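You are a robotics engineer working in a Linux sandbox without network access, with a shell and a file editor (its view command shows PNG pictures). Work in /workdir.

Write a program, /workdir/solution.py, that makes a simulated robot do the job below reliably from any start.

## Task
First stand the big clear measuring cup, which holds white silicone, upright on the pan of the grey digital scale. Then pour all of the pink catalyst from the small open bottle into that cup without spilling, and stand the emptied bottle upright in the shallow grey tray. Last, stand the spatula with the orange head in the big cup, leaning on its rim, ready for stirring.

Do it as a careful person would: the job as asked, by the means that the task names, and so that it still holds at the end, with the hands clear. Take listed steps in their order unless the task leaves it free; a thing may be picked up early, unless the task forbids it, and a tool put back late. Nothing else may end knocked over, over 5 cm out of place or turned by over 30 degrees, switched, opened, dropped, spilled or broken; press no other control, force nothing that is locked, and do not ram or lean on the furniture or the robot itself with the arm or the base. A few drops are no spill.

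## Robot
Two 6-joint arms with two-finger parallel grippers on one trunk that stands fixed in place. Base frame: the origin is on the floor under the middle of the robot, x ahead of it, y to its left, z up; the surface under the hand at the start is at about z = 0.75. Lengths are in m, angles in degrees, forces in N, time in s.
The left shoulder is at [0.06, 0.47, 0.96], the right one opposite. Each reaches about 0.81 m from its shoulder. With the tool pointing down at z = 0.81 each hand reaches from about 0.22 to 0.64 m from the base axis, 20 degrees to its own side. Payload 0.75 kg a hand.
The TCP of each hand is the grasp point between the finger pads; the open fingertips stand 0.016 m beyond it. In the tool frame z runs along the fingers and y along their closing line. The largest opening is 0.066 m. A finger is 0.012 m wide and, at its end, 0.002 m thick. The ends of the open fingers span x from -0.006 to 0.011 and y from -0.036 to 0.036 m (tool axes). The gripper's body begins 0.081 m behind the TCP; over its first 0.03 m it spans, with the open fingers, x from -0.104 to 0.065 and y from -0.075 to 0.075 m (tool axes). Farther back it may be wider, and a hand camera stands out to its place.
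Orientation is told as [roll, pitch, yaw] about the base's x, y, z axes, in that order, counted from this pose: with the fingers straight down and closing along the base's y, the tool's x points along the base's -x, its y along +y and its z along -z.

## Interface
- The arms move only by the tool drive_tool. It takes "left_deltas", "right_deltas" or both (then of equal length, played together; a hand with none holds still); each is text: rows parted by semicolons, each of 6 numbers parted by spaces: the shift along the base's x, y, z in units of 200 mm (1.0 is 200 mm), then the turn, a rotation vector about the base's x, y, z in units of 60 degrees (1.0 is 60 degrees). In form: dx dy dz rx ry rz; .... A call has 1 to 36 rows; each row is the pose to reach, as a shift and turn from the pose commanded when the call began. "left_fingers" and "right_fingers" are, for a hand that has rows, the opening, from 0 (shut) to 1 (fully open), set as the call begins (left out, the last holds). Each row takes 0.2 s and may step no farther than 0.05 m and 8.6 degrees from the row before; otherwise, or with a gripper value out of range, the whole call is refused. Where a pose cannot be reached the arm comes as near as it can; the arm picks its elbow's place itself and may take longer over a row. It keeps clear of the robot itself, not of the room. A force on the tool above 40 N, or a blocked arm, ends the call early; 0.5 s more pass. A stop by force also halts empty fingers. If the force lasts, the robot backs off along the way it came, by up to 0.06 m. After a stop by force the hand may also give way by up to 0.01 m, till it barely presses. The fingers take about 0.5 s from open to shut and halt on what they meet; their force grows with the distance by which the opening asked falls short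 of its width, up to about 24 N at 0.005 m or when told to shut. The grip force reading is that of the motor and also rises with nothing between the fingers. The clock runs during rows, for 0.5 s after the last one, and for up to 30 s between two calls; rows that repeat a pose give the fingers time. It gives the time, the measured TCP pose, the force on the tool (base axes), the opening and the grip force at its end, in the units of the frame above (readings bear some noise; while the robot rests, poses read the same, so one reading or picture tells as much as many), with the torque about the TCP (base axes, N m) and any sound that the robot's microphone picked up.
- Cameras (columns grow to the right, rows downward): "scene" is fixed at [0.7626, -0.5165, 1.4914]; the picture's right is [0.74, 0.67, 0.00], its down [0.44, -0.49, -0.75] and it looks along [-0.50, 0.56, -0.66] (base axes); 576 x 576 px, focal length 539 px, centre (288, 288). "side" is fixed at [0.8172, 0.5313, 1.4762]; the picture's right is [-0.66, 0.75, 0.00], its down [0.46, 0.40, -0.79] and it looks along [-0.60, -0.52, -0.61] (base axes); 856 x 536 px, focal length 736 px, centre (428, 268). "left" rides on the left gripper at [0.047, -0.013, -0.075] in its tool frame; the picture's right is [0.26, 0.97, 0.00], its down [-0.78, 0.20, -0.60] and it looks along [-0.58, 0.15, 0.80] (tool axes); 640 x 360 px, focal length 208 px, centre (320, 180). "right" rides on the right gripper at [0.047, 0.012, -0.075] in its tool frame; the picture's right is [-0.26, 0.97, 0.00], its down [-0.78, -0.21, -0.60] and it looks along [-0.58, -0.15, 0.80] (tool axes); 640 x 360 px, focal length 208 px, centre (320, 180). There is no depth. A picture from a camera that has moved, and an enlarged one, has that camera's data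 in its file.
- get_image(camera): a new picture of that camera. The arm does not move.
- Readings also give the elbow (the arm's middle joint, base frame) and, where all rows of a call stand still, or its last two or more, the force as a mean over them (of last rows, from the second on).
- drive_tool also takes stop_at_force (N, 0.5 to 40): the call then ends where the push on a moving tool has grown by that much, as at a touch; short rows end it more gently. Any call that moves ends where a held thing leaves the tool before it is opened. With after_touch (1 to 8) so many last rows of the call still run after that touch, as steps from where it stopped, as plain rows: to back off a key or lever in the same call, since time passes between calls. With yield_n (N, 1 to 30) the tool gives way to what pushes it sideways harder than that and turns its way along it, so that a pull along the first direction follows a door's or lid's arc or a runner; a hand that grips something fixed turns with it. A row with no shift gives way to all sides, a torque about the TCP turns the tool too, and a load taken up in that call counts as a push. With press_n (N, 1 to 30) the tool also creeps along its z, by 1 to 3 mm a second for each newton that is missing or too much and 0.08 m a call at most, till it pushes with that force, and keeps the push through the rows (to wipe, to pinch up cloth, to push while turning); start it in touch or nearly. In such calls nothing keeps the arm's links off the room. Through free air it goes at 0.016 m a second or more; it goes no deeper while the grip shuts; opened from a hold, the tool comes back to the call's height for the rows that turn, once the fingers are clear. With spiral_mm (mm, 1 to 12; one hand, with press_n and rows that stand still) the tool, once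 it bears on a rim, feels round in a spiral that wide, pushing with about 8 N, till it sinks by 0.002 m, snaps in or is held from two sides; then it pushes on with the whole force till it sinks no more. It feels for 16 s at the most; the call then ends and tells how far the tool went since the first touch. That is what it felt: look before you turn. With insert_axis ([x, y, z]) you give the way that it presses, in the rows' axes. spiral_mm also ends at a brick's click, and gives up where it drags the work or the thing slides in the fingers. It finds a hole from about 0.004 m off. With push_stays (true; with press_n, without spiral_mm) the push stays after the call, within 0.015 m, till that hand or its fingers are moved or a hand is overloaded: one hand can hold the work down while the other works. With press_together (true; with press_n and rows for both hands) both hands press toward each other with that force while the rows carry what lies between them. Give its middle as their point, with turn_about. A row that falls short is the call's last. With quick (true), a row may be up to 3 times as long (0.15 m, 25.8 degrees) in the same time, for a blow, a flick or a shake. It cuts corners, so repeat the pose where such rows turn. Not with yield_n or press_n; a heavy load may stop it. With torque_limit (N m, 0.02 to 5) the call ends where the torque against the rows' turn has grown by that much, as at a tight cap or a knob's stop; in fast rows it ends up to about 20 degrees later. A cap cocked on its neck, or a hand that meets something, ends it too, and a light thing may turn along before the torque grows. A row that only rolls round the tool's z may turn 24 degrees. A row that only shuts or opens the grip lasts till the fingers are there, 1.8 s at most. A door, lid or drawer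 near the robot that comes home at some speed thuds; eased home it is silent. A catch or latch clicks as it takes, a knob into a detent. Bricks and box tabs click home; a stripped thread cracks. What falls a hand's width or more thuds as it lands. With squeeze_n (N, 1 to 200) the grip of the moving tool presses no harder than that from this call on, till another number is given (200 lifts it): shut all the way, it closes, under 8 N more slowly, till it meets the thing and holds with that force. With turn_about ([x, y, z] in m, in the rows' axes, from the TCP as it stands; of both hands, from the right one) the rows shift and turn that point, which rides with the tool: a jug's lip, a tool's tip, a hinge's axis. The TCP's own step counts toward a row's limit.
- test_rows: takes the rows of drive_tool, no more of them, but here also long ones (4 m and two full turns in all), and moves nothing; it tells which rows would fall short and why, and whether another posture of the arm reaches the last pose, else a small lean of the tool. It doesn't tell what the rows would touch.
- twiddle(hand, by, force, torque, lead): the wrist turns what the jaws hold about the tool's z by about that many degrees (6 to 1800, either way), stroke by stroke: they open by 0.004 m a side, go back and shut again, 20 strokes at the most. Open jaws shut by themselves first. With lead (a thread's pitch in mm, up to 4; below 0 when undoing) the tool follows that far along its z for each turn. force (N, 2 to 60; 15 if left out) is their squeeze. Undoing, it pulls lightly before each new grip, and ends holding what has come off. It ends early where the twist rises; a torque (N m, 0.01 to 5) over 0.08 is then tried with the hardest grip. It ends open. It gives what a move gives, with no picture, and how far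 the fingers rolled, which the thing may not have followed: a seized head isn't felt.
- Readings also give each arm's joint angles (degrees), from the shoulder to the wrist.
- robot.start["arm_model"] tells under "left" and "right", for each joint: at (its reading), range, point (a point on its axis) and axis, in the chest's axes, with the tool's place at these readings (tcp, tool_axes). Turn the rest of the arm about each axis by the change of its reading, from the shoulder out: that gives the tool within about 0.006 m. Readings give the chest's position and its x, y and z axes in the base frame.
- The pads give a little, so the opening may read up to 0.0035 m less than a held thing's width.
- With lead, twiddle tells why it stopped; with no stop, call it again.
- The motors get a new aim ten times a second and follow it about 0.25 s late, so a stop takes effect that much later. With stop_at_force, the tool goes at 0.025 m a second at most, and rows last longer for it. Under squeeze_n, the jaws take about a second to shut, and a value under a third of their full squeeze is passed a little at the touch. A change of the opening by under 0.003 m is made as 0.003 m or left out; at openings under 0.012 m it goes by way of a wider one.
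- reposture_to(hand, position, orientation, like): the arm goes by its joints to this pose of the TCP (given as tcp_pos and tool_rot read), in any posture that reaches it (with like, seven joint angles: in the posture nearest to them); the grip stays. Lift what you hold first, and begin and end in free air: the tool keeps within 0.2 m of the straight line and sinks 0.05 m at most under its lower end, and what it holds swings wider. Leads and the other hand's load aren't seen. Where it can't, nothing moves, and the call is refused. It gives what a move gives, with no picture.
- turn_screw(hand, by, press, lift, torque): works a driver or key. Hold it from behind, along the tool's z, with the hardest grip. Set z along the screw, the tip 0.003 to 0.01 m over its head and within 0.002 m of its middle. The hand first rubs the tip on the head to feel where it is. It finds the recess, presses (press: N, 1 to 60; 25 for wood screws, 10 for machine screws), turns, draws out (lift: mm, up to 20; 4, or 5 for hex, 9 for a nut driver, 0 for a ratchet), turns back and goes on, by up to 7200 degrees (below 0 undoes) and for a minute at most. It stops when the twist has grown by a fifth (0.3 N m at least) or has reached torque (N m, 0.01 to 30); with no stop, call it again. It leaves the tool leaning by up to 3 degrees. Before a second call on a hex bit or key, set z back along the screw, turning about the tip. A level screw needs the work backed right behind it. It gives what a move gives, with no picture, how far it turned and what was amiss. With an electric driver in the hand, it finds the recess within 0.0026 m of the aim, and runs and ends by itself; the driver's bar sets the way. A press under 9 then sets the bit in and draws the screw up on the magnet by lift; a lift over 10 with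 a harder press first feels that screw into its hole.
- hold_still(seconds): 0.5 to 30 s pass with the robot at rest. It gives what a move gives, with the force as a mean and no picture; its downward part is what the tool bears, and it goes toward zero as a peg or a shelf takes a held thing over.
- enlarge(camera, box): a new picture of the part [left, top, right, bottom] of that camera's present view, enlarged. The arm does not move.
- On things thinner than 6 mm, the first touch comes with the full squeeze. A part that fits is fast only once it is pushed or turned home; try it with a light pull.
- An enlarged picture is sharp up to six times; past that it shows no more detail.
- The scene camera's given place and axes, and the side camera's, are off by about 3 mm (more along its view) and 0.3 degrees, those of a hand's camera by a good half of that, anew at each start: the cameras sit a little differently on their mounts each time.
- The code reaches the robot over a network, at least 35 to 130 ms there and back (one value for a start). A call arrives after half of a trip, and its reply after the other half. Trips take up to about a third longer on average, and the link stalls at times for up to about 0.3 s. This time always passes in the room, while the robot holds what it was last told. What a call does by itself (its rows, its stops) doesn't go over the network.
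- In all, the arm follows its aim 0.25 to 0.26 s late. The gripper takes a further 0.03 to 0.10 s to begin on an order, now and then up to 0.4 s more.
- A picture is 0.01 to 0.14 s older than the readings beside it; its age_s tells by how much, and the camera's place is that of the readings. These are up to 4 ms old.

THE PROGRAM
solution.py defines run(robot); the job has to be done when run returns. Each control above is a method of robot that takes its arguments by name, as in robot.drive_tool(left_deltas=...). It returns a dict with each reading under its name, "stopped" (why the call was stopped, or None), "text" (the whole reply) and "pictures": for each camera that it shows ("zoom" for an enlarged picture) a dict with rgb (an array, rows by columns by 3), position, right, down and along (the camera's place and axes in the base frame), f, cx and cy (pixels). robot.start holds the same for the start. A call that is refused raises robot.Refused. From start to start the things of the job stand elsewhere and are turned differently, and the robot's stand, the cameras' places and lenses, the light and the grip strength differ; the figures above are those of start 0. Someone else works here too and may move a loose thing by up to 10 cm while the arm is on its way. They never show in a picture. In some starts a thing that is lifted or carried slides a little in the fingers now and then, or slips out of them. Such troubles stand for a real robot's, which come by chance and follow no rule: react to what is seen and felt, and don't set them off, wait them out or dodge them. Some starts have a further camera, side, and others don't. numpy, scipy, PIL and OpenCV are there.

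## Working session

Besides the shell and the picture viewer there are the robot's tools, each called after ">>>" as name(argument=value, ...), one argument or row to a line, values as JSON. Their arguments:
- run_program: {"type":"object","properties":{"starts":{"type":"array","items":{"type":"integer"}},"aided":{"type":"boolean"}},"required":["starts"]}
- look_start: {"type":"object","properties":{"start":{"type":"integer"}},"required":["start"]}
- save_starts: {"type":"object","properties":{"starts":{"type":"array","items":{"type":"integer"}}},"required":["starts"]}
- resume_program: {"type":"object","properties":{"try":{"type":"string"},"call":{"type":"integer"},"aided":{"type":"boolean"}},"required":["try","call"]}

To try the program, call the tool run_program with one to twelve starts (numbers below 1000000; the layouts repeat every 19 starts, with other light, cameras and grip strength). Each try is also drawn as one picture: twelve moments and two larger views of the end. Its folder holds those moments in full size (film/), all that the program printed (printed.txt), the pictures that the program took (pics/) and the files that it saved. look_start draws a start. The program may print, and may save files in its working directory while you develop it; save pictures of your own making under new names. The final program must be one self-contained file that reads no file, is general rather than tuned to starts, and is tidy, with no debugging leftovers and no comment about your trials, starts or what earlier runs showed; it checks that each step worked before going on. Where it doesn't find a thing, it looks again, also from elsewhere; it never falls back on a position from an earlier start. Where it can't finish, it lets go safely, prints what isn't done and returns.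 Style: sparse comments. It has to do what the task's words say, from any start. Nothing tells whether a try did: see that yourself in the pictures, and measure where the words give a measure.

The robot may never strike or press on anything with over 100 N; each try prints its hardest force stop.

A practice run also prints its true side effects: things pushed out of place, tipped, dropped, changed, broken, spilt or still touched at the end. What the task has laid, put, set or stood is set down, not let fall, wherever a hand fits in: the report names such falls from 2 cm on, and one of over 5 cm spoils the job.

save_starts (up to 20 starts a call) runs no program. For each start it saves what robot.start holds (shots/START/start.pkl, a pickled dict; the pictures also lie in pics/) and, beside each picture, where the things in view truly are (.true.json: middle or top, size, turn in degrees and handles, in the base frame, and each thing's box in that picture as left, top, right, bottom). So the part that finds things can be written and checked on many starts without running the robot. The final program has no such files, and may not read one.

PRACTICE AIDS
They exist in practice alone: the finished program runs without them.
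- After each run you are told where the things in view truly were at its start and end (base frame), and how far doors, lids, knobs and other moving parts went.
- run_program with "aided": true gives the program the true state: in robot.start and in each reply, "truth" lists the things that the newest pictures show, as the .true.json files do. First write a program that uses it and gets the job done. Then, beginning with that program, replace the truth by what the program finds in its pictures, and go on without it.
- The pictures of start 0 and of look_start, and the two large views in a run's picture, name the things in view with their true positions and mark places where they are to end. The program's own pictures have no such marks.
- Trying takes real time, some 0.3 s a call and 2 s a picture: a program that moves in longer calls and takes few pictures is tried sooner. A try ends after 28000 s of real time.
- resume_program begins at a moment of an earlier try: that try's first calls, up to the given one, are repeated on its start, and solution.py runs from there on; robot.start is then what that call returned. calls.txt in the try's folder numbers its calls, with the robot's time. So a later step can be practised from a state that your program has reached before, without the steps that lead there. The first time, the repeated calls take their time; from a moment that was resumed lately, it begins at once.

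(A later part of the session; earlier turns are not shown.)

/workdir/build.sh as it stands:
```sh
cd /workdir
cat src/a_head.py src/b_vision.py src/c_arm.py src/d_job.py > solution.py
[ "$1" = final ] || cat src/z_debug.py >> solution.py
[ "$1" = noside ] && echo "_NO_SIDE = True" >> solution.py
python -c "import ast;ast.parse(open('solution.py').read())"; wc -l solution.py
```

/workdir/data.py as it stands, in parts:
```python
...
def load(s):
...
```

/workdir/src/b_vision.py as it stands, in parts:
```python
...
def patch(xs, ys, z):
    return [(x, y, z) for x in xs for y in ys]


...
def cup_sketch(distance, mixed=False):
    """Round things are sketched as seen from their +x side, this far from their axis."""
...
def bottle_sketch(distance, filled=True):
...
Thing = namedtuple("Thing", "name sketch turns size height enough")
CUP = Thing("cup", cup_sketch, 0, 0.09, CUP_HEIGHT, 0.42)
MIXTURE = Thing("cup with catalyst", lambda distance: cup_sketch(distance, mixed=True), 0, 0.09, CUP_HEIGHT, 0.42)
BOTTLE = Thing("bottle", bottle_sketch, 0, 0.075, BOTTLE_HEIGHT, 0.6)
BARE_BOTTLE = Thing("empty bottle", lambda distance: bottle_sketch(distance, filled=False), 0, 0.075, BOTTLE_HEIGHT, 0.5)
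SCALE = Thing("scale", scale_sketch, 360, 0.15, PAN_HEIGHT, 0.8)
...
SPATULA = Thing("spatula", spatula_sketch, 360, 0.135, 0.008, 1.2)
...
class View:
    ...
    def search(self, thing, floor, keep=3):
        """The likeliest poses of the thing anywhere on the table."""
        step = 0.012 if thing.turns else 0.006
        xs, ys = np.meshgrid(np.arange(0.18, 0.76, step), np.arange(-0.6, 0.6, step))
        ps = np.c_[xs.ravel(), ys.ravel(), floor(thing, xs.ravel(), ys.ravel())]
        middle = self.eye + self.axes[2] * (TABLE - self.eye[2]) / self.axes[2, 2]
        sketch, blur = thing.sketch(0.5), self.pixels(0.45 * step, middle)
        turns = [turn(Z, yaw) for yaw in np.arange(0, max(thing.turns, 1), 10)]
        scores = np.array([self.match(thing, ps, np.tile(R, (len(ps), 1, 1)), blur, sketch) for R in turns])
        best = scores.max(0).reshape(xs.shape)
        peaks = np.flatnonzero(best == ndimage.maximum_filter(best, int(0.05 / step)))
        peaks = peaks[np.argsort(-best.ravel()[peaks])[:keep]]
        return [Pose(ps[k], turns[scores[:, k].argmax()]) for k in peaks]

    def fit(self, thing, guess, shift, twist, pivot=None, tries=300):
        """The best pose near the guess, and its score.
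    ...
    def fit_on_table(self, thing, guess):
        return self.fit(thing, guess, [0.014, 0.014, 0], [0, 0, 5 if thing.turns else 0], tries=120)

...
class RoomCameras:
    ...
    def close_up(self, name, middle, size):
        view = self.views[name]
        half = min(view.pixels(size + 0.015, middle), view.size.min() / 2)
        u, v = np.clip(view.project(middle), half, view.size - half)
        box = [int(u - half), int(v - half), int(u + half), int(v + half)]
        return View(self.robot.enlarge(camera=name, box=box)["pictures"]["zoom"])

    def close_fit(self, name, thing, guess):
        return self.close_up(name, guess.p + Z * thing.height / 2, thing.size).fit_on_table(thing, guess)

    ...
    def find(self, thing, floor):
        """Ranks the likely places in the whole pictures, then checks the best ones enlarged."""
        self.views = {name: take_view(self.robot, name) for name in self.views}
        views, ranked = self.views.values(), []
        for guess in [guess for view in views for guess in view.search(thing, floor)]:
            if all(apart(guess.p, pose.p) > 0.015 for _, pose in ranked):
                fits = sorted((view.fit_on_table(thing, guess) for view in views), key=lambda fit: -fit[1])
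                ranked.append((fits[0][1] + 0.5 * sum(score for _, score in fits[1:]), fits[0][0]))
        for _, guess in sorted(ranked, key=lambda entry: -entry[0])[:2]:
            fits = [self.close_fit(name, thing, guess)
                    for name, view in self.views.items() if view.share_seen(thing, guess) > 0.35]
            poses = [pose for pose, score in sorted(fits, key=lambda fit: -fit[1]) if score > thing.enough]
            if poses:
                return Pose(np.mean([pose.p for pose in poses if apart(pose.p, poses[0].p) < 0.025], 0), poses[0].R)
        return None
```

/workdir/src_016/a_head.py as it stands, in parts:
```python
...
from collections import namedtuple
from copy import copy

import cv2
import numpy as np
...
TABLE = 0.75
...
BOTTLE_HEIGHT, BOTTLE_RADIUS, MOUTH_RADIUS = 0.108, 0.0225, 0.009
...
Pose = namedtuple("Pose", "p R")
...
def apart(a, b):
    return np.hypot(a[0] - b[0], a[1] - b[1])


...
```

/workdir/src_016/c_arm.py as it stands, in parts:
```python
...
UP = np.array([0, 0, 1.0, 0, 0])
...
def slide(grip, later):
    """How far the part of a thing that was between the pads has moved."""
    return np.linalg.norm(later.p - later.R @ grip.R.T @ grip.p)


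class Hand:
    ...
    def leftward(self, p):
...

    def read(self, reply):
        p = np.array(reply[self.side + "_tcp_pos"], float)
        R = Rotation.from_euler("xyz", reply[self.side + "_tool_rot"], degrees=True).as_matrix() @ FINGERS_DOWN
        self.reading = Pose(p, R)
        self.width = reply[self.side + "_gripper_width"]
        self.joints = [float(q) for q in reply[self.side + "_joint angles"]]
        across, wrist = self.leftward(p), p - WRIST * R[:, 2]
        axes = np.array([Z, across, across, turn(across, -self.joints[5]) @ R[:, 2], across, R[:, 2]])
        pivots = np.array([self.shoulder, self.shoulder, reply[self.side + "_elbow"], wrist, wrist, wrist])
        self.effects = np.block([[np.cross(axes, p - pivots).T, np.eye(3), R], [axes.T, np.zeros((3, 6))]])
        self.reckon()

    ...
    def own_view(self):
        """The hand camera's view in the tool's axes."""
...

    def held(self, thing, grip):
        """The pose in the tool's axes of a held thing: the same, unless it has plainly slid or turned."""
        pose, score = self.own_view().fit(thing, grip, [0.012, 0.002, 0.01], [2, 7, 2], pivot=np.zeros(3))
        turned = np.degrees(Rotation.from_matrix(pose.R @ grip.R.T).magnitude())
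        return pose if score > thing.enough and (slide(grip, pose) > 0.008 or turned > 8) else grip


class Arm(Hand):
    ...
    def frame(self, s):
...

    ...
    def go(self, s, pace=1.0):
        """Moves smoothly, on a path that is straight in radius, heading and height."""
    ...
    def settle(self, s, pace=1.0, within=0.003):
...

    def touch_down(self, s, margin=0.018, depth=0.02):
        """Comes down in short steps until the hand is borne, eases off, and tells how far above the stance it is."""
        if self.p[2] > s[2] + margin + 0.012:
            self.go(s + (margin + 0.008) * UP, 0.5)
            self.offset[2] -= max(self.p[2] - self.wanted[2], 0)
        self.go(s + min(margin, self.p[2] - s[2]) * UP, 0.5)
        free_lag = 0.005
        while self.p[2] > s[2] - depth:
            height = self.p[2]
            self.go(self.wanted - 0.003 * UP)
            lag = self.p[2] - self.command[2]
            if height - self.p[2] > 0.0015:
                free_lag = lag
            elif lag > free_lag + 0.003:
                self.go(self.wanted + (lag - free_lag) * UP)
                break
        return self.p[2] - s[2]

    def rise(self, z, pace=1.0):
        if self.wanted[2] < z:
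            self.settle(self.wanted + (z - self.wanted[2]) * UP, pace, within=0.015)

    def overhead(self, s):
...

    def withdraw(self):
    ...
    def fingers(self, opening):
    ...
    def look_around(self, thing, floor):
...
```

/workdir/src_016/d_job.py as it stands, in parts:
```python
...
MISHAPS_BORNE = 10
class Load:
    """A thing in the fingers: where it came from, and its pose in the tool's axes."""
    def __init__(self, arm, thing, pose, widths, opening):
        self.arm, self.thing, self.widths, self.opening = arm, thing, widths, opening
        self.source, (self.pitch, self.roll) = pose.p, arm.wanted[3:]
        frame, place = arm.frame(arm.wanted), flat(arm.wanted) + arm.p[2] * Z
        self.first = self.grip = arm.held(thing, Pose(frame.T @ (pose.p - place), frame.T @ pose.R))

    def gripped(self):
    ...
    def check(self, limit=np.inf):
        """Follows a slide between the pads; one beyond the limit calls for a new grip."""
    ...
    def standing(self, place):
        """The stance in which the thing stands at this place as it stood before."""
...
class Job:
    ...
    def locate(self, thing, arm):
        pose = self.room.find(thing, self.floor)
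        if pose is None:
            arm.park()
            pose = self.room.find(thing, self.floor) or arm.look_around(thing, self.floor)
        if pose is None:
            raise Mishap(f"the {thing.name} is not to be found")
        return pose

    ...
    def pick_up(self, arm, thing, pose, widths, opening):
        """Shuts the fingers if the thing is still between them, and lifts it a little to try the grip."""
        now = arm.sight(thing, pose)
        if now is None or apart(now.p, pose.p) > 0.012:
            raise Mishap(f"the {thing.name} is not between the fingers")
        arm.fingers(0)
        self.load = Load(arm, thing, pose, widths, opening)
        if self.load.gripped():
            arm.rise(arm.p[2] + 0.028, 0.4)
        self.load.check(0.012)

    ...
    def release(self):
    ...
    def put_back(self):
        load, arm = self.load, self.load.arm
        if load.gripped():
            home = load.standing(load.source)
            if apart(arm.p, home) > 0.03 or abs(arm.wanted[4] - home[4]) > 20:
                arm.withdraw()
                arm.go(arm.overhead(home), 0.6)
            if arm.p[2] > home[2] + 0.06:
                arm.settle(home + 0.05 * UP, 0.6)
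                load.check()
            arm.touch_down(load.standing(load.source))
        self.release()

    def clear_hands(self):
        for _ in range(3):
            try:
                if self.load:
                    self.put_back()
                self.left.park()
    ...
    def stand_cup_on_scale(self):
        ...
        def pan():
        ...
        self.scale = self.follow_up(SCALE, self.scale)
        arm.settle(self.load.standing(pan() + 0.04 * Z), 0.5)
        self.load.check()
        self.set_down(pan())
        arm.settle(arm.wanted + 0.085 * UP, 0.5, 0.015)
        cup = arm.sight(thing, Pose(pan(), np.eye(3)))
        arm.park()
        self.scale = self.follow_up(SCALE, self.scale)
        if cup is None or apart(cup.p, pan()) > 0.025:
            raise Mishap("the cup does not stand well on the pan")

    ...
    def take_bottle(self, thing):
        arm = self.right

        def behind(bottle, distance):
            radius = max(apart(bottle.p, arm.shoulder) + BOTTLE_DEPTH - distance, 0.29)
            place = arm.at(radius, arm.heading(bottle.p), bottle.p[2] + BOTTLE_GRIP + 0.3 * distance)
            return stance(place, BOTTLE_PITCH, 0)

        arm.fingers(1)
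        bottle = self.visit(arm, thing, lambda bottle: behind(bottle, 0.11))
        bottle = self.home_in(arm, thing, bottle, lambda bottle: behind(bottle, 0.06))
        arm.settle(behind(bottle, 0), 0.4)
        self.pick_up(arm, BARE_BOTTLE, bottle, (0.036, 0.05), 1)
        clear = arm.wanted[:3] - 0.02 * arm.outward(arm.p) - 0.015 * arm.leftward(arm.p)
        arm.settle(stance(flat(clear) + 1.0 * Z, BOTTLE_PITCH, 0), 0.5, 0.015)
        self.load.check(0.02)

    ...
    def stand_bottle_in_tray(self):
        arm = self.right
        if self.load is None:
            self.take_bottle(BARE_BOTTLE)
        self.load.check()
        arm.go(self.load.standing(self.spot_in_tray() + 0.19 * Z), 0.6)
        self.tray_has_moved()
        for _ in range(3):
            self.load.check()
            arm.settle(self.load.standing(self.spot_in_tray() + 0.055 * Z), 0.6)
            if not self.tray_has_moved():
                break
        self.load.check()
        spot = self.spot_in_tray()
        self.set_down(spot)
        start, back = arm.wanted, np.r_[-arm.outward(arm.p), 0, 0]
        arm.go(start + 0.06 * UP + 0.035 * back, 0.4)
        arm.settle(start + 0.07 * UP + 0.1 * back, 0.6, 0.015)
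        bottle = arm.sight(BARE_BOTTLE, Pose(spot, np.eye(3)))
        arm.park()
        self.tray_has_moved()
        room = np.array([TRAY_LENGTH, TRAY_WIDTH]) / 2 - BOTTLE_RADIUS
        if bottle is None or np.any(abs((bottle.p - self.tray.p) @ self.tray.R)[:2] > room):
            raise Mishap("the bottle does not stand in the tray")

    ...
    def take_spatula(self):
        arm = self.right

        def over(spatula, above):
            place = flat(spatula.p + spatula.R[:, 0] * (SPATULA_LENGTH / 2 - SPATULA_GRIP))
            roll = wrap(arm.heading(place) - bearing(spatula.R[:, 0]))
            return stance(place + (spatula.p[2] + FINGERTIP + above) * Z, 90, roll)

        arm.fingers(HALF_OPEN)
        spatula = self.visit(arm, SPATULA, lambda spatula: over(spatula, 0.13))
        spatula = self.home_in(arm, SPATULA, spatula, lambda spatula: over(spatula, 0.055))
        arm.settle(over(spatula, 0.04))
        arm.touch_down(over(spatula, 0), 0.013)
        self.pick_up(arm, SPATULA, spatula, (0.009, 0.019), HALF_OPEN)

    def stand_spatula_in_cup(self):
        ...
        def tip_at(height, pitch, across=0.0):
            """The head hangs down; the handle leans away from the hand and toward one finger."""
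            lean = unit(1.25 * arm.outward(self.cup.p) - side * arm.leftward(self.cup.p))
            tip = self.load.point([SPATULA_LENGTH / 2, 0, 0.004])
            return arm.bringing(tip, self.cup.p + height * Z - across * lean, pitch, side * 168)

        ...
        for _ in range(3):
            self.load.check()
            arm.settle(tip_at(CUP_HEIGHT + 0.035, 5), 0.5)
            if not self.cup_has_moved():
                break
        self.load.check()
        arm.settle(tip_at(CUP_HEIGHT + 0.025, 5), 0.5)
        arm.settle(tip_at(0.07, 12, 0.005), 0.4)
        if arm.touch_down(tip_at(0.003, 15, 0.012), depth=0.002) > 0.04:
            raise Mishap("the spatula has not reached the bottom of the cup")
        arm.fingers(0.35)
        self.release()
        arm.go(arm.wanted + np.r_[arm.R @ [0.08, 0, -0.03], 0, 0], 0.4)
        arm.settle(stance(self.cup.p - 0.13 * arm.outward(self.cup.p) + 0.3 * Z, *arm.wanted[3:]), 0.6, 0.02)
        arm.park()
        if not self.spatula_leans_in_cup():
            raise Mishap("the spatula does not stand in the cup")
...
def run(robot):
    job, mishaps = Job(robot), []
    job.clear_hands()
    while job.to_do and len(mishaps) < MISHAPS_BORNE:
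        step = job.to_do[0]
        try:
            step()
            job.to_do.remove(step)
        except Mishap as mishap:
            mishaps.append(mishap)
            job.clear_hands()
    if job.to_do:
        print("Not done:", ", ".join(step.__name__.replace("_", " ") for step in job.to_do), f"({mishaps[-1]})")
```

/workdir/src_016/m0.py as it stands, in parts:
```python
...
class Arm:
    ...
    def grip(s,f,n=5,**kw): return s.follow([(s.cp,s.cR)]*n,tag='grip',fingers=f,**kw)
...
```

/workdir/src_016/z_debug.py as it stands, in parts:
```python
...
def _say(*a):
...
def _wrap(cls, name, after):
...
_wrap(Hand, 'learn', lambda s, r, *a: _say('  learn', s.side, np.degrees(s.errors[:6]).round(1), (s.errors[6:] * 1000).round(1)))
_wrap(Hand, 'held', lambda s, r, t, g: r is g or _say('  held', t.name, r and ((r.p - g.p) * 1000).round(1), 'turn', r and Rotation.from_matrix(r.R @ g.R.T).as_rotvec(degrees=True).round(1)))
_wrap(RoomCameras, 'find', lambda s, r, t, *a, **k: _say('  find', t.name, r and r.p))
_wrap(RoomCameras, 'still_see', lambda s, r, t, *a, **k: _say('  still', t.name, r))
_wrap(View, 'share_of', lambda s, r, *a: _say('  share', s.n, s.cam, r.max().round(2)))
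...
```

```bash
cd /workdir && cat > t_close.py <<'E'
import pickle,glob,sys,numpy as np
np.set_printoptions(suppress=True,precision=1,linewidth=200)
for run in sorted(sum([glob.glob('runs/%s_start*'%a) for a in sys.argv[1:]],[])):
    T=pickle.load(open(run+'/track.pkl','rb')); T=[(t,name,tr,arms) for (t,name,tr,_),(_,_,_,arms) in zip(T,T[1:]) if arms]
    for a,b in zip(T,T[1:]):
        if a[3][1][2]>.03 and b[3][1][2]<.035 and a[3][1][0][2]<.79:
            R=a[3][1][1]
            print(run[5:],'%.0f'%a[0],'x %.2f'%a[3][1][0][0],'z %.1f'%(a[3][1][0][2]*1000-750),'move',(b[3][1][0]-a[3][1][0])*1000,'w %.1f'%(b[3][1][2]*1000),'side tilt %.1f pitch tilt %.1f'%(np.degrees(R[2,1]),np.degrees(R[2,0])))
E
python t_close.py 013 014 016 2>&1 | cut -c1-140; grep -n "fingers right 0 0.01\|row 1 (right" -B2 runs/016_start8/calls.txt | head -5; grep -n "right_fingers" runs/016_start8/calls.txt | cut -c1-60 | tail -8
```

```text
013_start0 214 x 0.41 z 15.5 move [-0.2  3.  -0.1] w 15.0 side tilt 0.7 pitch tilt 1.1
013_start0 288 x 0.36 z 15.7 move [ 0.2  3.8 -0. ] w 13.5 side tilt 0.5 pitch tilt 1.0
013_start4 220 x 0.55 z 22.5 move [ 1.8 -3.4 -0.7] w 13.4 side tilt -1.9 pitch tilt -0.2
013_start4 297 x 0.55 z 22.1 move [ 4.1 -9.4 -0.7] w 0.0 side tilt -1.8 pitch tilt -0.5
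013_start9 202 x 0.40 z 19.0 move [-1.7  2.5 -0.8] w 0.0 side tilt 1.0 pitch tilt 0.7
013_start9 232 x 0.34 z 18.8 move [-0.5  1.  -0.4] w 13.2 side tilt 0.6 pitch tilt 0.9
014_start0 221 x 0.42 z 15.7 move [-0.3  1.  -0.1] w 13.5 side tilt 0.5 pitch tilt 1.0
014_start2 209 x 0.36 z 18.4 move [ 0.1 -0.4  0.1] w 13.4 side tilt 0.2 pitch tilt 0.5
014_start3 218 x 0.34 z 18.3 move [-2.4  1.1  0.1] w 13.3 side tilt 0.6 pitch tilt -0.5
014_start3 269 x 0.32 z 19.3 move [-1.1  0.5 -0.2] w 13.1 side tilt 0.6 pitch tilt -0.4
014_start5 227 x 0.54 z 21.1 move [ 0.4 -0.7 -0.3] w 13.2 side tilt -1.3 pitch tilt -0.6
016_start11 329 x 0.28 z 15.9 move [-0.6  0.1  0. ] w 13.7 side tilt -0.0 pitch tilt -0.3
016_start11 392 x 0.28 z 16.0 move [-1.7  0.2 -0.2] w 13.7 side tilt -0.3 pitch tilt -0.4
016_start12 233 x 0.56 z 18.0 move [-1.4  1.6 -0.3] w 13.3 side tilt 1.5 pitch tilt -1.0
016_start8 286 x 0.25 z 18.2 move [-1.4 -1.7  0.3] w 31.1 side tilt 0.8 pitch tilt 0.7
016_start8 287 x 0.25 z 18.5 move [ -5.   -1.1 133.5] w 31.3 side tilt 0.4 pitch tilt 0.8
016_start8 312 x 0.25 z 18.2 move [-1.7 -1.5  0.2] w 15.1 side tilt 0.5 pitch tilt 0.5
016_start8 365 x 0.29 z 18.0 move [ 0.8 -1.7 -0. ] w 13.5 side tilt 0.5 pitch tilt -0.1
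```

```bash
cd /workdir && python - <<'E'
def sub(f,a,b,n=1):
    s=open(f).read(); assert s.count(a)>=1,(f,a); assert n!=1 or s.count(a)==1,(f,a,s.count(a)); open(f,'w').write(s.replace(a,b))
V,A,J='src/b_vision.py','src/c_arm.py','src/d_job.py'
sub(V,'bottle_sketch, 0, 0.075, BOTTLE_HEIGHT, 0.6)','bottle_sketch, 0, 0.075, BOTTLE_HEIGHT, 0.68)')
sub(V,'''BARE_BOTTLE = Thing("empty bottle", lambda distance: bottle_sketch(distance, filled=False), 0, 0.075, BOTTLE_HEIGHT, 0.5)''',
 '''BARE_BOTTLE = Thing("bottle", partial(bottle_sketch, filled=False), 0, 0.075, BOTTLE_HEIGHT, 0.55)'''.replace('"bottle"','"empty bottle"'))
sub(V,'lambda distance: cup_sketch(distance, mixed=True)','partial(cup_sketch, mixed=True)')
sub('src/a_head.py','from copy import copy\n','from copy import copy\nfrom functools import partial\n')
sub(V,'np.arange(0.18, 0.76, step)','np.arange(0.18, 0.71, step)')
sub(V,'''poses[0].R)
        return None
''','''poses[0].R)
        return None

    def comb(self, thing, floor):
        """Searches the table piece by piece in enlarged pictures."""
        for name in self.views:
            for middle in np.array(patch([0.32, 0.55], [-0.1, 0.15, -0.35, 0.4], TABLE + thing.height / 2)):
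                view = self.close_up(name, middle, 0.17)
                for guess in view.search(thing, floor):
                    if view.fit_on_table(thing, guess)[1] > 0.8 * thing.enough:
                        pose, score = self.close_fit(name, thing, guess)
                        if score > thing.enough:
                            return pose
        return None
''')
sub(A,'''        self.width = reply[self.side + "_gripper_width"]
''','''        self.width = reply[self.side + "_gripper_width"]
        self.upward_force = reply[self.side + "_contact_force"][2]
''')
sub(A,'''        """The pose in the tool's axes of a held thing: the same, unless it has plainly slid or turned."""
        pose, score = self.own_view().fit(thing, grip, [0.012, 0.002, 0.01], [2, 7, 2], pivot=np.zeros(3))
        turned = np.degrees(Rotation.from_matrix(pose.R @ grip.R.T).magnitude())
        return pose if score > thing.enough and (slide(grip, pose) > 0.008 or turned > 8) else grip
''','''        """The present pose of a held thing in the tool's axes, or the earlier one if it does not show."""
        pose, score = self.own_view().fit(thing, grip, [0.012, 0.002, 0.01], [2, 7, 2], pivot=np.zeros(3))
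        return pose if score > thing.enough else grip
''')
a=open(A).read(); i=a.index('    def touch_down'); j=a.index('    def rise')
a=a[:i]+'''    def touch_down(self, s, margin=0.014, depth=0.02, relief=0.0):
        """Comes down in short steps until the hand is borne, eases off, and tells how far above the stance it is."""
        if self.p[2] > s[2] + margin + 0.012:
            self.go(s + (margin + 0.008) * UP, 0.5)
            self.offset[2] -= max(self.p[2] - self.wanted[2], 0)
        self.go(s + min(margin, self.p[2] - s[2]) * UP, 0.5)
        free_lag, free_force = 0.005, 8.0
        while self.p[2] > s[2] - depth:
            height = self.p[2]
            self.go(self.wanted - 0.002 * UP)
            lag = self.p[2] - self.command[2]
            if lag > free_lag + 0.003 and height - self.p[2] < 0.001 or self.upward_force > free_force + 7:
                self.go(self.wanted + (max(lag - free_lag, 0.001) + relief) * UP)
                break
            if height - self.p[2] > 0.0012:
                free_lag, free_force = lag, np.clip(self.upward_force, 6, 12)
        return self.p[2] - s[2]

'''+a[j:]
open(A,'w').write(a)
sub(J,'''        self.first = self.grip = arm.held(thing, Pose(frame.T @ (pose.p - place), frame.T @ pose.R))
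''','''        self.first = self.grip = Pose(frame.T @ (pose.p - place), frame.T @ pose.R)

    def seize(self):
        self.arm.fingers(0)
        self.check()
        self.first = self.grip
''')
sub(J,'''        arm.fingers(0)
        self.load = Load(arm, thing, pose, widths, opening)
        if self.load.gripped():
            arm.rise(arm.p[2] + 0.028, 0.4)
''','''        self.load = Load(arm, thing, pose, widths, opening)
        self.load.seize()
        arm.rise(arm.p[2] + 0.028, 0.4)
''')
sub(J,'''        if load.gripped():
            home = load.standing(load.source)
            if apart(arm.p, home) > 0.03 or abs(arm.wanted[4] - home[4]) > 20:
                arm.withdraw()
                arm.go(arm.overhead(home), 0.6)
            if arm.p[2] > home[2] + 0.06:
                arm.settle(home + 0.05 * UP, 0.6)
                load.check()
            arm.touch_down(load.standing(load.source))
        self.release()
''','''        home = load.standing(load.source)
        if arm.width > load.widths[0] and np.linalg.norm(arm.p - home[:3]) > 0.008:
            if apart(arm.p, home) > 0.04:
                if load.thing is SPATULA and arm.wanted[3] < 45:
                    arm.rise(1.12, 0.5)
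                elif load.thing is BARE_BOTTLE:
                    arm.go(np.r_[arm.wanted[:4], home[4]] + 0.04 * UP)
                arm.withdraw()
                arm.go(arm.overhead(home), 0.6)
            if arm.p[2] > home[2] + 0.06:
                arm.settle(home + 0.05 * UP, 0.6)
                load.grip = arm.held(load.thing, load.grip)
            arm.touch_down(load.standing(load.source))
        self.release()
''')
sub(J,'''            pose = self.room.find(thing, self.floor) or arm.look_around(thing, self.floor)
''','''            pose = (self.room.find(thing, self.floor) or self.room.comb(thing, self.floor)
                    or arm.look_around(thing, self.floor))
''')
sub(J,'''        if cup is None or apart(cup.p, pan()) > 0.025:
''','''        if apart((cup or self.locate(thing, arm)).p, pan()) > 0.025:
''')
sub(J,'''        if bottle is None or np.any(abs((bottle.p - self.tray.p) @ self.tray.R)[:2] > room):
''','''        bottle = bottle or self.locate(BARE_BOTTLE, arm)
        if np.any(abs((bottle.p - self.tray.p) @ self.tray.R)[:2] > room):
''')
sub(J,'(0.036, 0.05)','(0.01, 0.05)')
sub(J,'(0.009, 0.019)','(0.005, 0.019)')
sub(J,'arm.touch_down(over(spatula, 0), 0.013)','arm.touch_down(over(spatula, 0), margin=0.012, relief=0.003)')
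sub(J,'- side * arm.leftward(self.cup.p))','+ side * arm.leftward(self.cup.p))')
sub(J,'depth=0.002)','depth=0.008)')
sub(J,'''    while job.to_do and len(mishaps) < MISHAPS_BORNE:
''','''    while job.to_do and job.load is None and len(mishaps) < MISHAPS_BORNE:
''')
E
grep -n "job.load is None" -B3 -A12 src/d_job.py
```

```text
364-def run(robot):
365-    job, mishaps = Job(robot), []
366-    job.clear_hands()
367:    while job.to_do and job.load is None and len(mishaps) < MISHAPS_BORNE:
368-        step = job.to_do[0]
369-        try:
370-            step()
371-            job.to_do.remove(step)
372-        except Mishap as mishap:
373-            mishaps.append(mishap)
374-            job.clear_hands()
375-    if job.to_do:
376-        print("Not done:", ", ".join(step.__name__.replace("_", " ") for step in job.to_do), f"({mishaps[-1]})")
```

```bash
cd /workdir && python - <<'E'
s=open('src/z_debug.py').read()
s=s.replace("lambda s, r, t, g: r is g or _say('  held'","lambda s, r, t, g: _say('  held blind') if r is g else slide(g, r) < .004 or _say('  held'")
s=s.replace("_wrap(RoomCameras, 'still_see'","_wrap(RoomCameras, 'comb', lambda s, r, t, *a, **k: _say('  comb', t.name, r and r.p))\n_wrap(RoomCameras, 'still_see'")
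open('src/z_debug.py','w').write(s)
E
sh build.sh
```

```text
1125 solution.py
```

>>> run_program(
  starts=[13,14,15,16,17,18],
  aided=true,
)

```text
start 13: the program ran to its end; ended at 180 s after 118 calls; force stops 0; side effects: catalyst bottle is still touched; picture: runs/017_start13/film.png
truly, at the start (base frame, m): big measuring cup middle [0.497, 0.342, 0.811], turned 44.0 degrees; scale pan top [0.442, 0.1, 0.775], turned -88.0 degrees; catalyst bottle middle [0.542, -0.132, 0.804], turned -103.0 degrees; drying tray middle [0.322, -0.083, 0.761], turned 15.0 degrees; mixing spatula middle [0.393, -0.338, 0.754], turned -36.0 degrees; scale power key middle [0.351, 0.147, 0.772], slid to -0.0 (shut 0.0, open 0.002); scale tare key middle [0.351, 0.053, 0.772], slid to -0.0 (shut 0.0, open 0.002); digital scale middle [0.42, 0.1, 0.762], turned -90.0 degrees
truly, at the end (base frame, m): big measuring cup middle [0.448, 0.097, 0.836], turned 24.0 degrees; scale pan top [0.442, 0.1, 0.775], turned -88.0 degrees; catalyst bottle middle [0.457, 0.116, 1.009], turned -76.0 degrees; drying tray middle [0.322, -0.083, 0.761], turned 15.0 degrees; mixing spatula middle [0.393, -0.338, 0.754], turned -36.0 degrees; digital scale middle [0.42, 0.1, 0.762], turned -90.0 degrees; scale power key middle [0.351, 0.147, 0.772], slid to -0.0 (shut 0.0, open 0.002); scale tare key middle [0.351, 0.053, 0.772], slid to -0.0 (shut 0.0, open 0.002); catalyst bottle cap middle [0.63, -0.14, 0.757], turned -90.0 degrees; silicone can cap middle [0.66, -0.236, 0.92], turned -82.0 degrees
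truly, parts that move: scale power key slides from 0 (shut) to 2 (open) mm: -0 at the start, -0 to -0 on the way, -0 at the end; scale tare key slides from 0 (shut) to 2 (open) mm: -0 at the start, -0 to -0 on the way, -0 at the end; top pedestal drawer slides from 0 (shut) to 455 (open) mm: 0 at the start, 0 to 0 on the way, 0 at the end
t 179.4 real 914 pics 43 done 2 ['179.4 CRASH Traceback (most recent call last):\n  File "solut']

start 14: the program ran to its end; ended at 179 s after 125 calls; force stops 0; side effects: catalyst bottle is still touched; picture: runs/017_start14/film.png
truly, at the start (base frame, m): big measuring cup middle [0.396, 0.301, 0.811], turned -17.0 degrees; scale pan top [0.442, 0.1, 0.775], turned -88.0 degrees; catalyst bottle middle [0.533, -0.089, 0.804], turned -126.0 degrees; drying tray middle [0.326, -0.078, 0.761], turned 0.0 degrees; mixing spatula middle [0.478, -0.3, 0.754], turned 129.0 degrees; scale power key middle [0.351, 0.147, 0.772], slid to -0.0 (shut 0.0, open 0.002); scale tare key middle [0.351, 0.053, 0.772], slid to -0.0 (shut 0.0, open 0.002); digital scale middle [0.42, 0.1, 0.762], turned -90.0 degrees
truly, at the end (base frame, m): big measuring cup middle [0.462, 0.075, 0.836], turned 4.0 degrees; scale pan top [0.442, 0.1, 0.775], turned -88.0 degrees; catalyst bottle middle [0.449, 0.131, 1.0], turned -108.0 degrees; drying tray middle [0.326, -0.078, 0.761], turned 0.0 degrees; mixing spatula middle [0.478, -0.3, 0.754], turned 129.0 degrees; digital scale middle [0.42, 0.1, 0.762], turned -90.0 degrees; scale power key middle [0.351, 0.147, 0.772], slid to -0.0 (shut 0.0, open 0.002); scale tare key middle [0.351, 0.053, 0.772], slid to -0.0 (shut 0.0, open 0.002); catalyst bottle cap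 middle [0.63, -0.14, 0.757], turned -90.0 degrees; silicone can cap middle [0.66, -0.236, 0.92], turned -82.0 degrees
truly, parts that move: scale power key slides from 0 (shut) to 2 (open) mm: -0 at the start, -0 to -0 on the way, -0 at the end; scale tare key slides from 0 (shut) to 2 (open) mm: -0 at the start, -0 to -0 on the way, -0 at the end; glue gun trigger turns from 0 (shut) to 20 (open) degrees: -0 at the start, -0 to -0 on the way, -0 at the end
t 179.2 real 954 pics 45 done 2 ['179.2 CRASH Traceback (most recent call last):\n  File "solut']

start 15: the program ran to its end; ended at 182 s after 125 calls; force stops 0; side effects: catalyst bottle is still touched; picture: runs/017_start15/film.png
truly, at the start (base frame, m): big measuring cup middle [0.432, 0.336, 0.811], turned -102.0 degrees; scale pan top [0.442, 0.05, 0.775], turned -88.0 degrees; catalyst bottle middle [0.471, -0.156, 0.804], turned -107.0 degrees; drying tray middle [0.286, -0.163, 0.761], turned -91.0 degrees; mixing spatula middle [0.481, -0.298, 0.754], turned 8.0 degrees; scale power key middle [0.351, 0.097, 0.772], slid to -0.0 (shut 0.0, open 0.002); scale tare key middle [0.351, 0.003, 0.772], slid to -0.0 (shut 0.0, open 0.002); digital scale middle [0.42, 0.05, 0.762], turned -90.0 degrees
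truly, at the end (base frame, m): big measuring cup middle [0.445, 0.043, 0.836], turned -123.0 degrees; scale pan top [0.442, 0.05, 0.775], turned -88.0 degrees; catalyst bottle middle [0.46, 0.063, 1.006], turned -87.0 degrees; drying tray middle [0.286, -0.163, 0.761], turned -91.0 degrees; mixing spatula middle [0.481, -0.298, 0.754], turned 8.0 degrees; digital scale middle [0.42, 0.05, 0.762], turned -90.0 degrees; scale power key middle [0.351, 0.097, 0.772], slid to -0.0 (shut 0.0, open 0.002); scale tare key middle [0.351, 0.003, 0.772], slid to -0.0 (shut 0.0, open 0.002); catalyst bottle cap middle [0.63, -0.19, 0.757], turned -90.0 degrees; silicone can cap middle [0.66, -0.286, 0.92], turned -82.0 degrees; notebook middle [0.365, 0.735, 0.756], turned 7.0 degrees
truly, parts that move: scale power key slides from 0 (shut) to 2 (open) mm: -0 at the start, -0 to -0 on the way, -0 at the end; scale tare key slides from 0 (shut) to 2 (open) mm: -0 at the start, -0 to -0 on the way, -0 at the end
t 181.6 real 867 pics 49 done 2 ['181.6 CRASH Traceback (most recent call last):\n  File "solut']

start 16: the program ran to its end; ended at 173 s after 122 calls; force stops 0; side effects: catalyst bottle is still touched; picture: runs/017_start16/film.png
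truly, at the start (base frame, m): big measuring cup middle [0.306, 0.301, 0.811], turned 13.0 degrees; scale pan top [0.442, 0.1, 0.775], turned -88.0 degrees; catalyst bottle middle [0.574, -0.036, 0.804], turned 147.0 degrees; drying tray middle [0.32, -0.095, 0.761], turned 157.0 degrees; mixing spatula middle [0.332, -0.315, 0.754], turned -75.0 degrees; scale power key middle [0.351, 0.147, 0.772], slid to -0.0 (shut 0.0, open 0.002); scale tare key middle [0.351, 0.053, 0.772], slid to -0.0 (shut 0.0, open 0.002); digital scale middle [0.42, 0.1, 0.762], turned -90.0 degrees
truly, at the end (base frame, m): big measuring cup middle [0.451, 0.088, 0.836], turned 25.0 degrees; scale pan top [0.442, 0.1, 0.775], turned -88.0 degrees; catalyst bottle middle [0.458, 0.121, 1.006], turned 160.0 degrees; drying tray middle [0.32, -0.095, 0.761], turned 157.0 degrees; mixing spatula middle [0.332, -0.315, 0.754], turned -75.0 degrees; digital scale middle [0.42, 0.1, 0.762], turned -90.0 degrees; scale power key middle [0.351, 0.147, 0.772], slid to -0.0 (shut 0.0, open 0.002); scale tare key middle [0.351, 0.053, 0.772], slid to -0.0 (shut 0.0, open 0.002); catalyst bottle cap middle [0.63, -0.14, 0.757], turned -90.0 degrees; silicone can cap middle [0.66, -0.236, 0.92], turned -82.0 degrees
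truly, parts that move: scale power key slides from 0 (shut) to 2 (open) mm: -0 at the start, -0 to -0 on the way, -0 at the end; scale tare key slides from 0 (shut) to 2 (open) mm: -0 at the start, -0 to -0 on the way, -0 at the end
t 173.4 real 908 pics 49 done 2 ['173.4 CRASH Traceback (most recent call last):\n  File "solut']

start 17: the program ran to its end; ended at 194 s after 136 calls; force stops 0; side effects: catalyst bottle is still touched; picture: runs/017_start17/film.png
truly, at the start (base frame, m): big measuring cup middle [0.315, 0.381, 0.811], turned 43.0 degrees; scale pan top [0.392, 0.1, 0.775], turned -88.0 degrees; catalyst bottle middle [0.491, -0.134, 0.804], turned -101.0 degrees; drying tray middle [0.305, -0.052, 0.761], turned 6.0 degrees; mixing spatula middle [0.436, -0.248, 0.754], turned 23.0 degrees; scale power key middle [0.301, 0.147, 0.772], slid to -0.0 (shut 0.0, open 0.002); scale tare key middle [0.301, 0.053, 0.772], slid to -0.0 (shut 0.0, open 0.002); digital scale middle [0.37, 0.1, 0.762], turned -90.0 degrees; silicone can cap middle [0.61, -0.236, 0.92], turned -82.0 degrees
truly, at the end (base frame, m): big measuring cup middle [0.389, 0.088, 0.836], turned 15.0 degrees; scale pan top [0.392, 0.1, 0.775], turned -88.0 degrees; catalyst bottle middle [0.4, 0.111, 1.009], turned -76.0 degrees; drying tray middle [0.305, -0.052, 0.761], turned 6.0 degrees; mixing spatula middle [0.436, -0.248, 0.754], turned 23.0 degrees; digital scale middle [0.37, 0.1, 0.762], turned -90.0 degrees; scale power key middle [0.301, 0.147, 0.772], slid to -0.0 (shut 0.0, open 0.002); scale tare key middle [0.301, 0.053, 0.772], slid to -0.0 (shut 0.0, open 0.002); catalyst bottle cap middle [0.58, -0.14, 0.757], turned -90.0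 degrees; silicone can cap middle [0.61, -0.236, 0.92], turned -82.0 degrees
truly, parts that move: scale power key slides from 0 (shut) to 2 (open) mm: -0 at the start, -0 to -0 on the way, -0 at the end; scale tare key slides from 0 (shut) to 2 (open) mm: -0 at the start, -0 to -0 on the way, -0 at the end; glue gun trigger turns from 0 (shut) to 20 (open) degrees: -0 at the start, -0 to -0 on the way, -0 at the end
Not done: stand bottle in tray, stand spatula in cup (the right hand fell short)
t 193.9 real 867 pics 53 done 2 ['106.3 right hand fell short']

start 18: the program ran to its end; ended at 172 s after 123 calls; force stops 0; side effects: catalyst bottle is still touched; picture: runs/017_start18/film.png
truly, at the start (base frame, m): big measuring cup middle [0.433, 0.278, 0.811], turned 108.0 degrees; scale pan top [0.442, 0.1, 0.775], turned -88.0 degrees; catalyst bottle middle [0.562, -0.004, 0.804], turned -70.0 degrees; drying tray middle [0.32, -0.103, 0.761], turned -162.0 degrees; mixing spatula middle [0.362, -0.289, 0.754], turned 179.0 degrees; scale power key middle [0.351, 0.147, 0.772], slid to -0.0 (shut 0.0, open 0.002); scale tare key middle [0.351, 0.053, 0.772], slid to -0.0 (shut 0.0, open 0.002); digital scale middle [0.42, 0.1, 0.762], turned -90.0 degrees
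truly, at the end (base frame, m): big measuring cup middle [0.444, 0.098, 0.836], turned 102.0 degrees; scale pan top [0.442, 0.1, 0.775], turned -88.0 degrees; catalyst bottle middle [0.455, 0.121, 1.007], turned -54.0 degrees; drying tray middle [0.32, -0.103, 0.761], turned -162.0 degrees; mixing spatula middle [0.362, -0.289, 0.754], turned 179.0 degrees; digital scale middle [0.42, 0.1, 0.762], turned -90.0 degrees; scale power key middle [0.351, 0.147, 0.772], slid to -0.0 (shut 0.0, open 0.002); scale tare key middle [0.351, 0.053, 0.772], slid to -0.0 (shut 0.0, open 0.002); catalyst bottle cap middle [0.63, -0.14, 0.757], turned -90.0 degrees; silicone can cap middle [0.66, -0.236, 0.92], turned -82.0 degrees
truly, parts that move: scale power key slides from 0 (shut) to 2 (open) mm: -0 at the start, -0 to -0 on the way, -0 at the end; scale tare key slides from 0 (shut) to 2 (open) mm: -0 at the start, -0 to -0 on the way, -0 at the end; glue gun trigger turns from 0 (shut) to 20 (open) degrees: -0 at the start, -0 to -0 on the way, -0 at the end
t 171.8 real 841 pics 51 done 2 ['171.8 CRASH Traceback (most recent call last):\n  File "solut']
```

```bash
cd /workdir && python - <<'E'
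def sub(f,a,b):
    s=open(f).read(); assert s.count(a)==1,(f,a,s.count(a)); open(f,'w').write(s.replace(a,b))
J='src/d_job.py'
sub(J,"while job.to_do and job.load is None and len","while job.to_do and len")
sub(J,"""            job.clear_hands()
    if job.to_do""","""            job.clear_hands()
            if job.load:
                break
    if job.to_do""")
E
sh build.sh; python t_cup.py 017 | cut -c1-170; python slips.py 017; python t_touch.py 017 | cut -c1-140; sh tr.sh 017_start17 96 128 -a | cut -c1-230 | grep -v "fit.*+"
```

```text
1127 solution.py
017_start13  before [-1. 40. 25.] pinched [ 3. 38. 26.] down [ 2. 37. 26.] placed(tool) [2. 2.] base [3. 0.] end [ 6. -3.]
        nominal [-0. 38. 86.] fits foot [[4, 38, 89], [2, 39, 91], [3, 38, 90], [2, 38, 90]] rim x [2, 2, 2, 1]
017_start14  before [-2. 43. 27.] pinched [ 1. 43. 27.] down [ 2. 40. 26.] placed(tool) [-2.  4.] base [ 1. -4.] end [ 20. -25.]
        nominal [-0. 38. 87.] fits foot [[2, 39, 89], [4, 37, 91], [4, 37, 91], [4, 36, 91]] rim x [2, 1, 1, 1]
017_start15  before [ 1. 44. 30.] pinched [ 1. 45. 30.] down [ 4. 44. 27.] placed(tool) [-2.  2.] base [ 0. -3.] end [ 3. -7.]
        nominal [-0. 37. 88.] fits foot [[2, 39, 90], [3, 39, 90], [3, 39, 90], [3, 40, 91]] rim x [5, 6, 5, 6]
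017_start16  before [-1. 50. 28.] pinched [ 6. 46. 29.] down [ 7. 44. 28.] placed(tool) [1. 4.] base [ 3. -2.] end [  9. -12.]
        nominal [-0. 37. 88.] fits foot [[9, 37, 91], [8, 36, 91], [8, 36, 90], [7, 36, 91]] rim x [5, 7, 7, 7]
017_start17  before [ 1. 41. 33.] pinched [ 1. 40. 34.] down [-4. 40. 36.] placed(tool) [-10.   6.] base [ -4. -11.] end [ -4. -11.]
        nominal [-0. 37. 89.] fits foot [[5, 35, 93], [4, 37, 93], [4, 35, 89], [4, 35, 93]] rim x [5, 6, 6, 5]
017_start18  before [-2. 42. 29.] pinched [ 6. 42. 28.] down [ 5. 40. 28.] placed(tool) [0. 3.] base [ 2. -2.] end [ 2. -2.]
        nominal [ 0. 37. 89.] fits foot [[4, 36, 91], [4, 35, 90], [4, 35, 90], [4, 35, 88]] rim x [4, 2, 2, 2]
017_start13 143 cup moved [ 9. -9.  6.] hand 146 mm off; 146 cup moved [-8.  8. -4.] hand 133 mm off
017_start14 141 cup moved [ 9. -4. -1.] hand 139 mm off; 144 cup moved [ 8. -4.  3.] hand 144 mm off; 149 cup moved [ 2. -9.  2.] hand 143 mm off; 152 cup moved [ 6. -6.  5.] hand 134 mm off; 154 cup moved [-6.  4. -5.] hand 122 mm off; 171 bottle slid [-5.  7. -0.] z=1.013; 174 bottle slid [1. 9. 0.] z=1.008; 176 bottle slid [6. 6. 0.] z=1.002
017_start15 
017_start16 
017_start17 
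017_start18 
017_13 l x0.41 p86 -2.3 3/-6.8 2/-8.0 4/-6.5 4/-6.4 4/-7.8 6/-6.9 9/-5.2 11/-3.3 4/-7.8
017_14 l x0.41 p86 -4.0 4/-3.7 2/-5.2 4/-4.1 4/-4.0 5/-2.6 8/-1.8 13/0.1 14/2.0 7/-1.8
017_15 l x0.41 p86 -2.5 1/-11.4 2/-10.9 4/-10.2 4/-10.7 3/-10.5 4/-11.1 6/-9.5 9/-7.5 2/-11.1
017_16 l x0.40 p86 -1.6 4/-4.0 4/-4.7 4/-5.4 4/-4.4 3/-6.5 6/-5.6 9/-3.6 9/-1.7 1/-6.4
017_17 l x0.36 p86 2.1 4/-3.3 3/-2.9 3/-2.4 3/-2.4 4/-2.5 6/-1.8 11/0.1 11/2.2 6/-1.9
017_18 l x0.41 p86 1.6 4/-6.7 4/-6.7 4/-6.6 2/-8.2 4/-7.9 6/-7.0 12/-5.3 13/-3.3 3/-8.0
97.3 fingers right 1 0.066
97.3 find bottle [0.491 -0.139 0.75]
101.6 go r [0.363 0.045 1.06 5. -160.] err [7.1 3.5 -28.7] off [6. 3. 7. -2. -1.] w 0.066 q [59 20 0 104 -1 -28 -161] #85
104.5 go r [0.41 -0.201 1.06 36. 0.] err [-0.2 3.8 -11.3] off [0. 0. 3. 0. 0.] w 0.066 q [38 -11 0 119 -1 20 1] #86
106.3 !! drive_tool None {'right hand out of reach, approached as far as the arm can': "row 5 (row 5: the arm can't take that pose from this posture; short by 0.022 m and
106.3 MISHAP the right hand fell short
107.9 go r [0.411 -0.205 1.06 35.795 -0.691] err [-2.5 2.2 -18.6] off [1. 0. 2. 0. 0.] w 0.066 q [37 -11 0 121 0 18 -1] #88
110.1 go r [0.296 -0.428 1.08 90. 0.] err [-1.3 3.5 -4.8] off [0. 0. 3. 0. 0.] w 0.066 q [10 -21 0 109 0 94 0] #89
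111.5 fingers right 1 0.066
112.8 fingers right 1 0.066
112.8 find bottle [0.491 -0.139 0.75]
118.2 go r [0.41 -0.201 1.06 36. 0.] err [-1.5 -0.8 -0.1] off [0. 0. 3. 0. 0.] w 0.066 q [37 -13 0 119 0 20 0] #96
120.7 go r [0.41 -0.201 0.835 36. 0.] err [0. -1.9 -0.3] off [1. 1. 3. -1. -2.] w 0.066 q [37 19 0 136 0 -30 -2] #97
120.7 fit 43 right bottle 1.09 seen 1.00 [0.491 -0.132 0.754] up [-1. 0.4] yaw 0
120.7 learn right [-0.1 0.5 -0. 1.3 0.6 1.2] [-1. -0.6 1.5 1.6 -1.6 -0.8]
120.7 fit 43 right bottle 1.09 seen 1.00 [0.492 -0.137 0.751] up [-0.6 0.5] yaw -0
120.7 sight bottle [0.491 -0.137 0.751]
122.9 go r [0.45 -0.168 0.821 36. 0.] err [-2.1 -7.7 -6.4] off [1. 1. 3. -1. -2.] w 0.066 q [37 27 0 126 -1 -27 -1] #99
123.9 go r [0.45 -0.168 0.821 36. 0.] err [-0.5 -0.4 -3.9] off [4. 8. 9. -2. -2.] w 0.066 q [38 27 0 124 0 -26 -2] #100
123.9 fit 44 right bottle 1.12 seen 1.00 [0.49 -0.138 0.751] up [-0.2 0.6] yaw -0
123.9 sight bottle [0.489 -0.137 0.751]
126.5 go r [0.496 -0.132 0.803 36. 0.] err [-0.7 0.4 -0.2] off [4. 8. 9. -2. -2.] w 0.066 q [38 35 0 110 0 -20 -3] #102
126.5 fit 45 right empty bottle 1.01 seen 0.93 [0.488 -0.139 0.75] up [0.2 1.] yaw -0
126.5 sight empty bottle [0.488 -0.138 0.75]
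```

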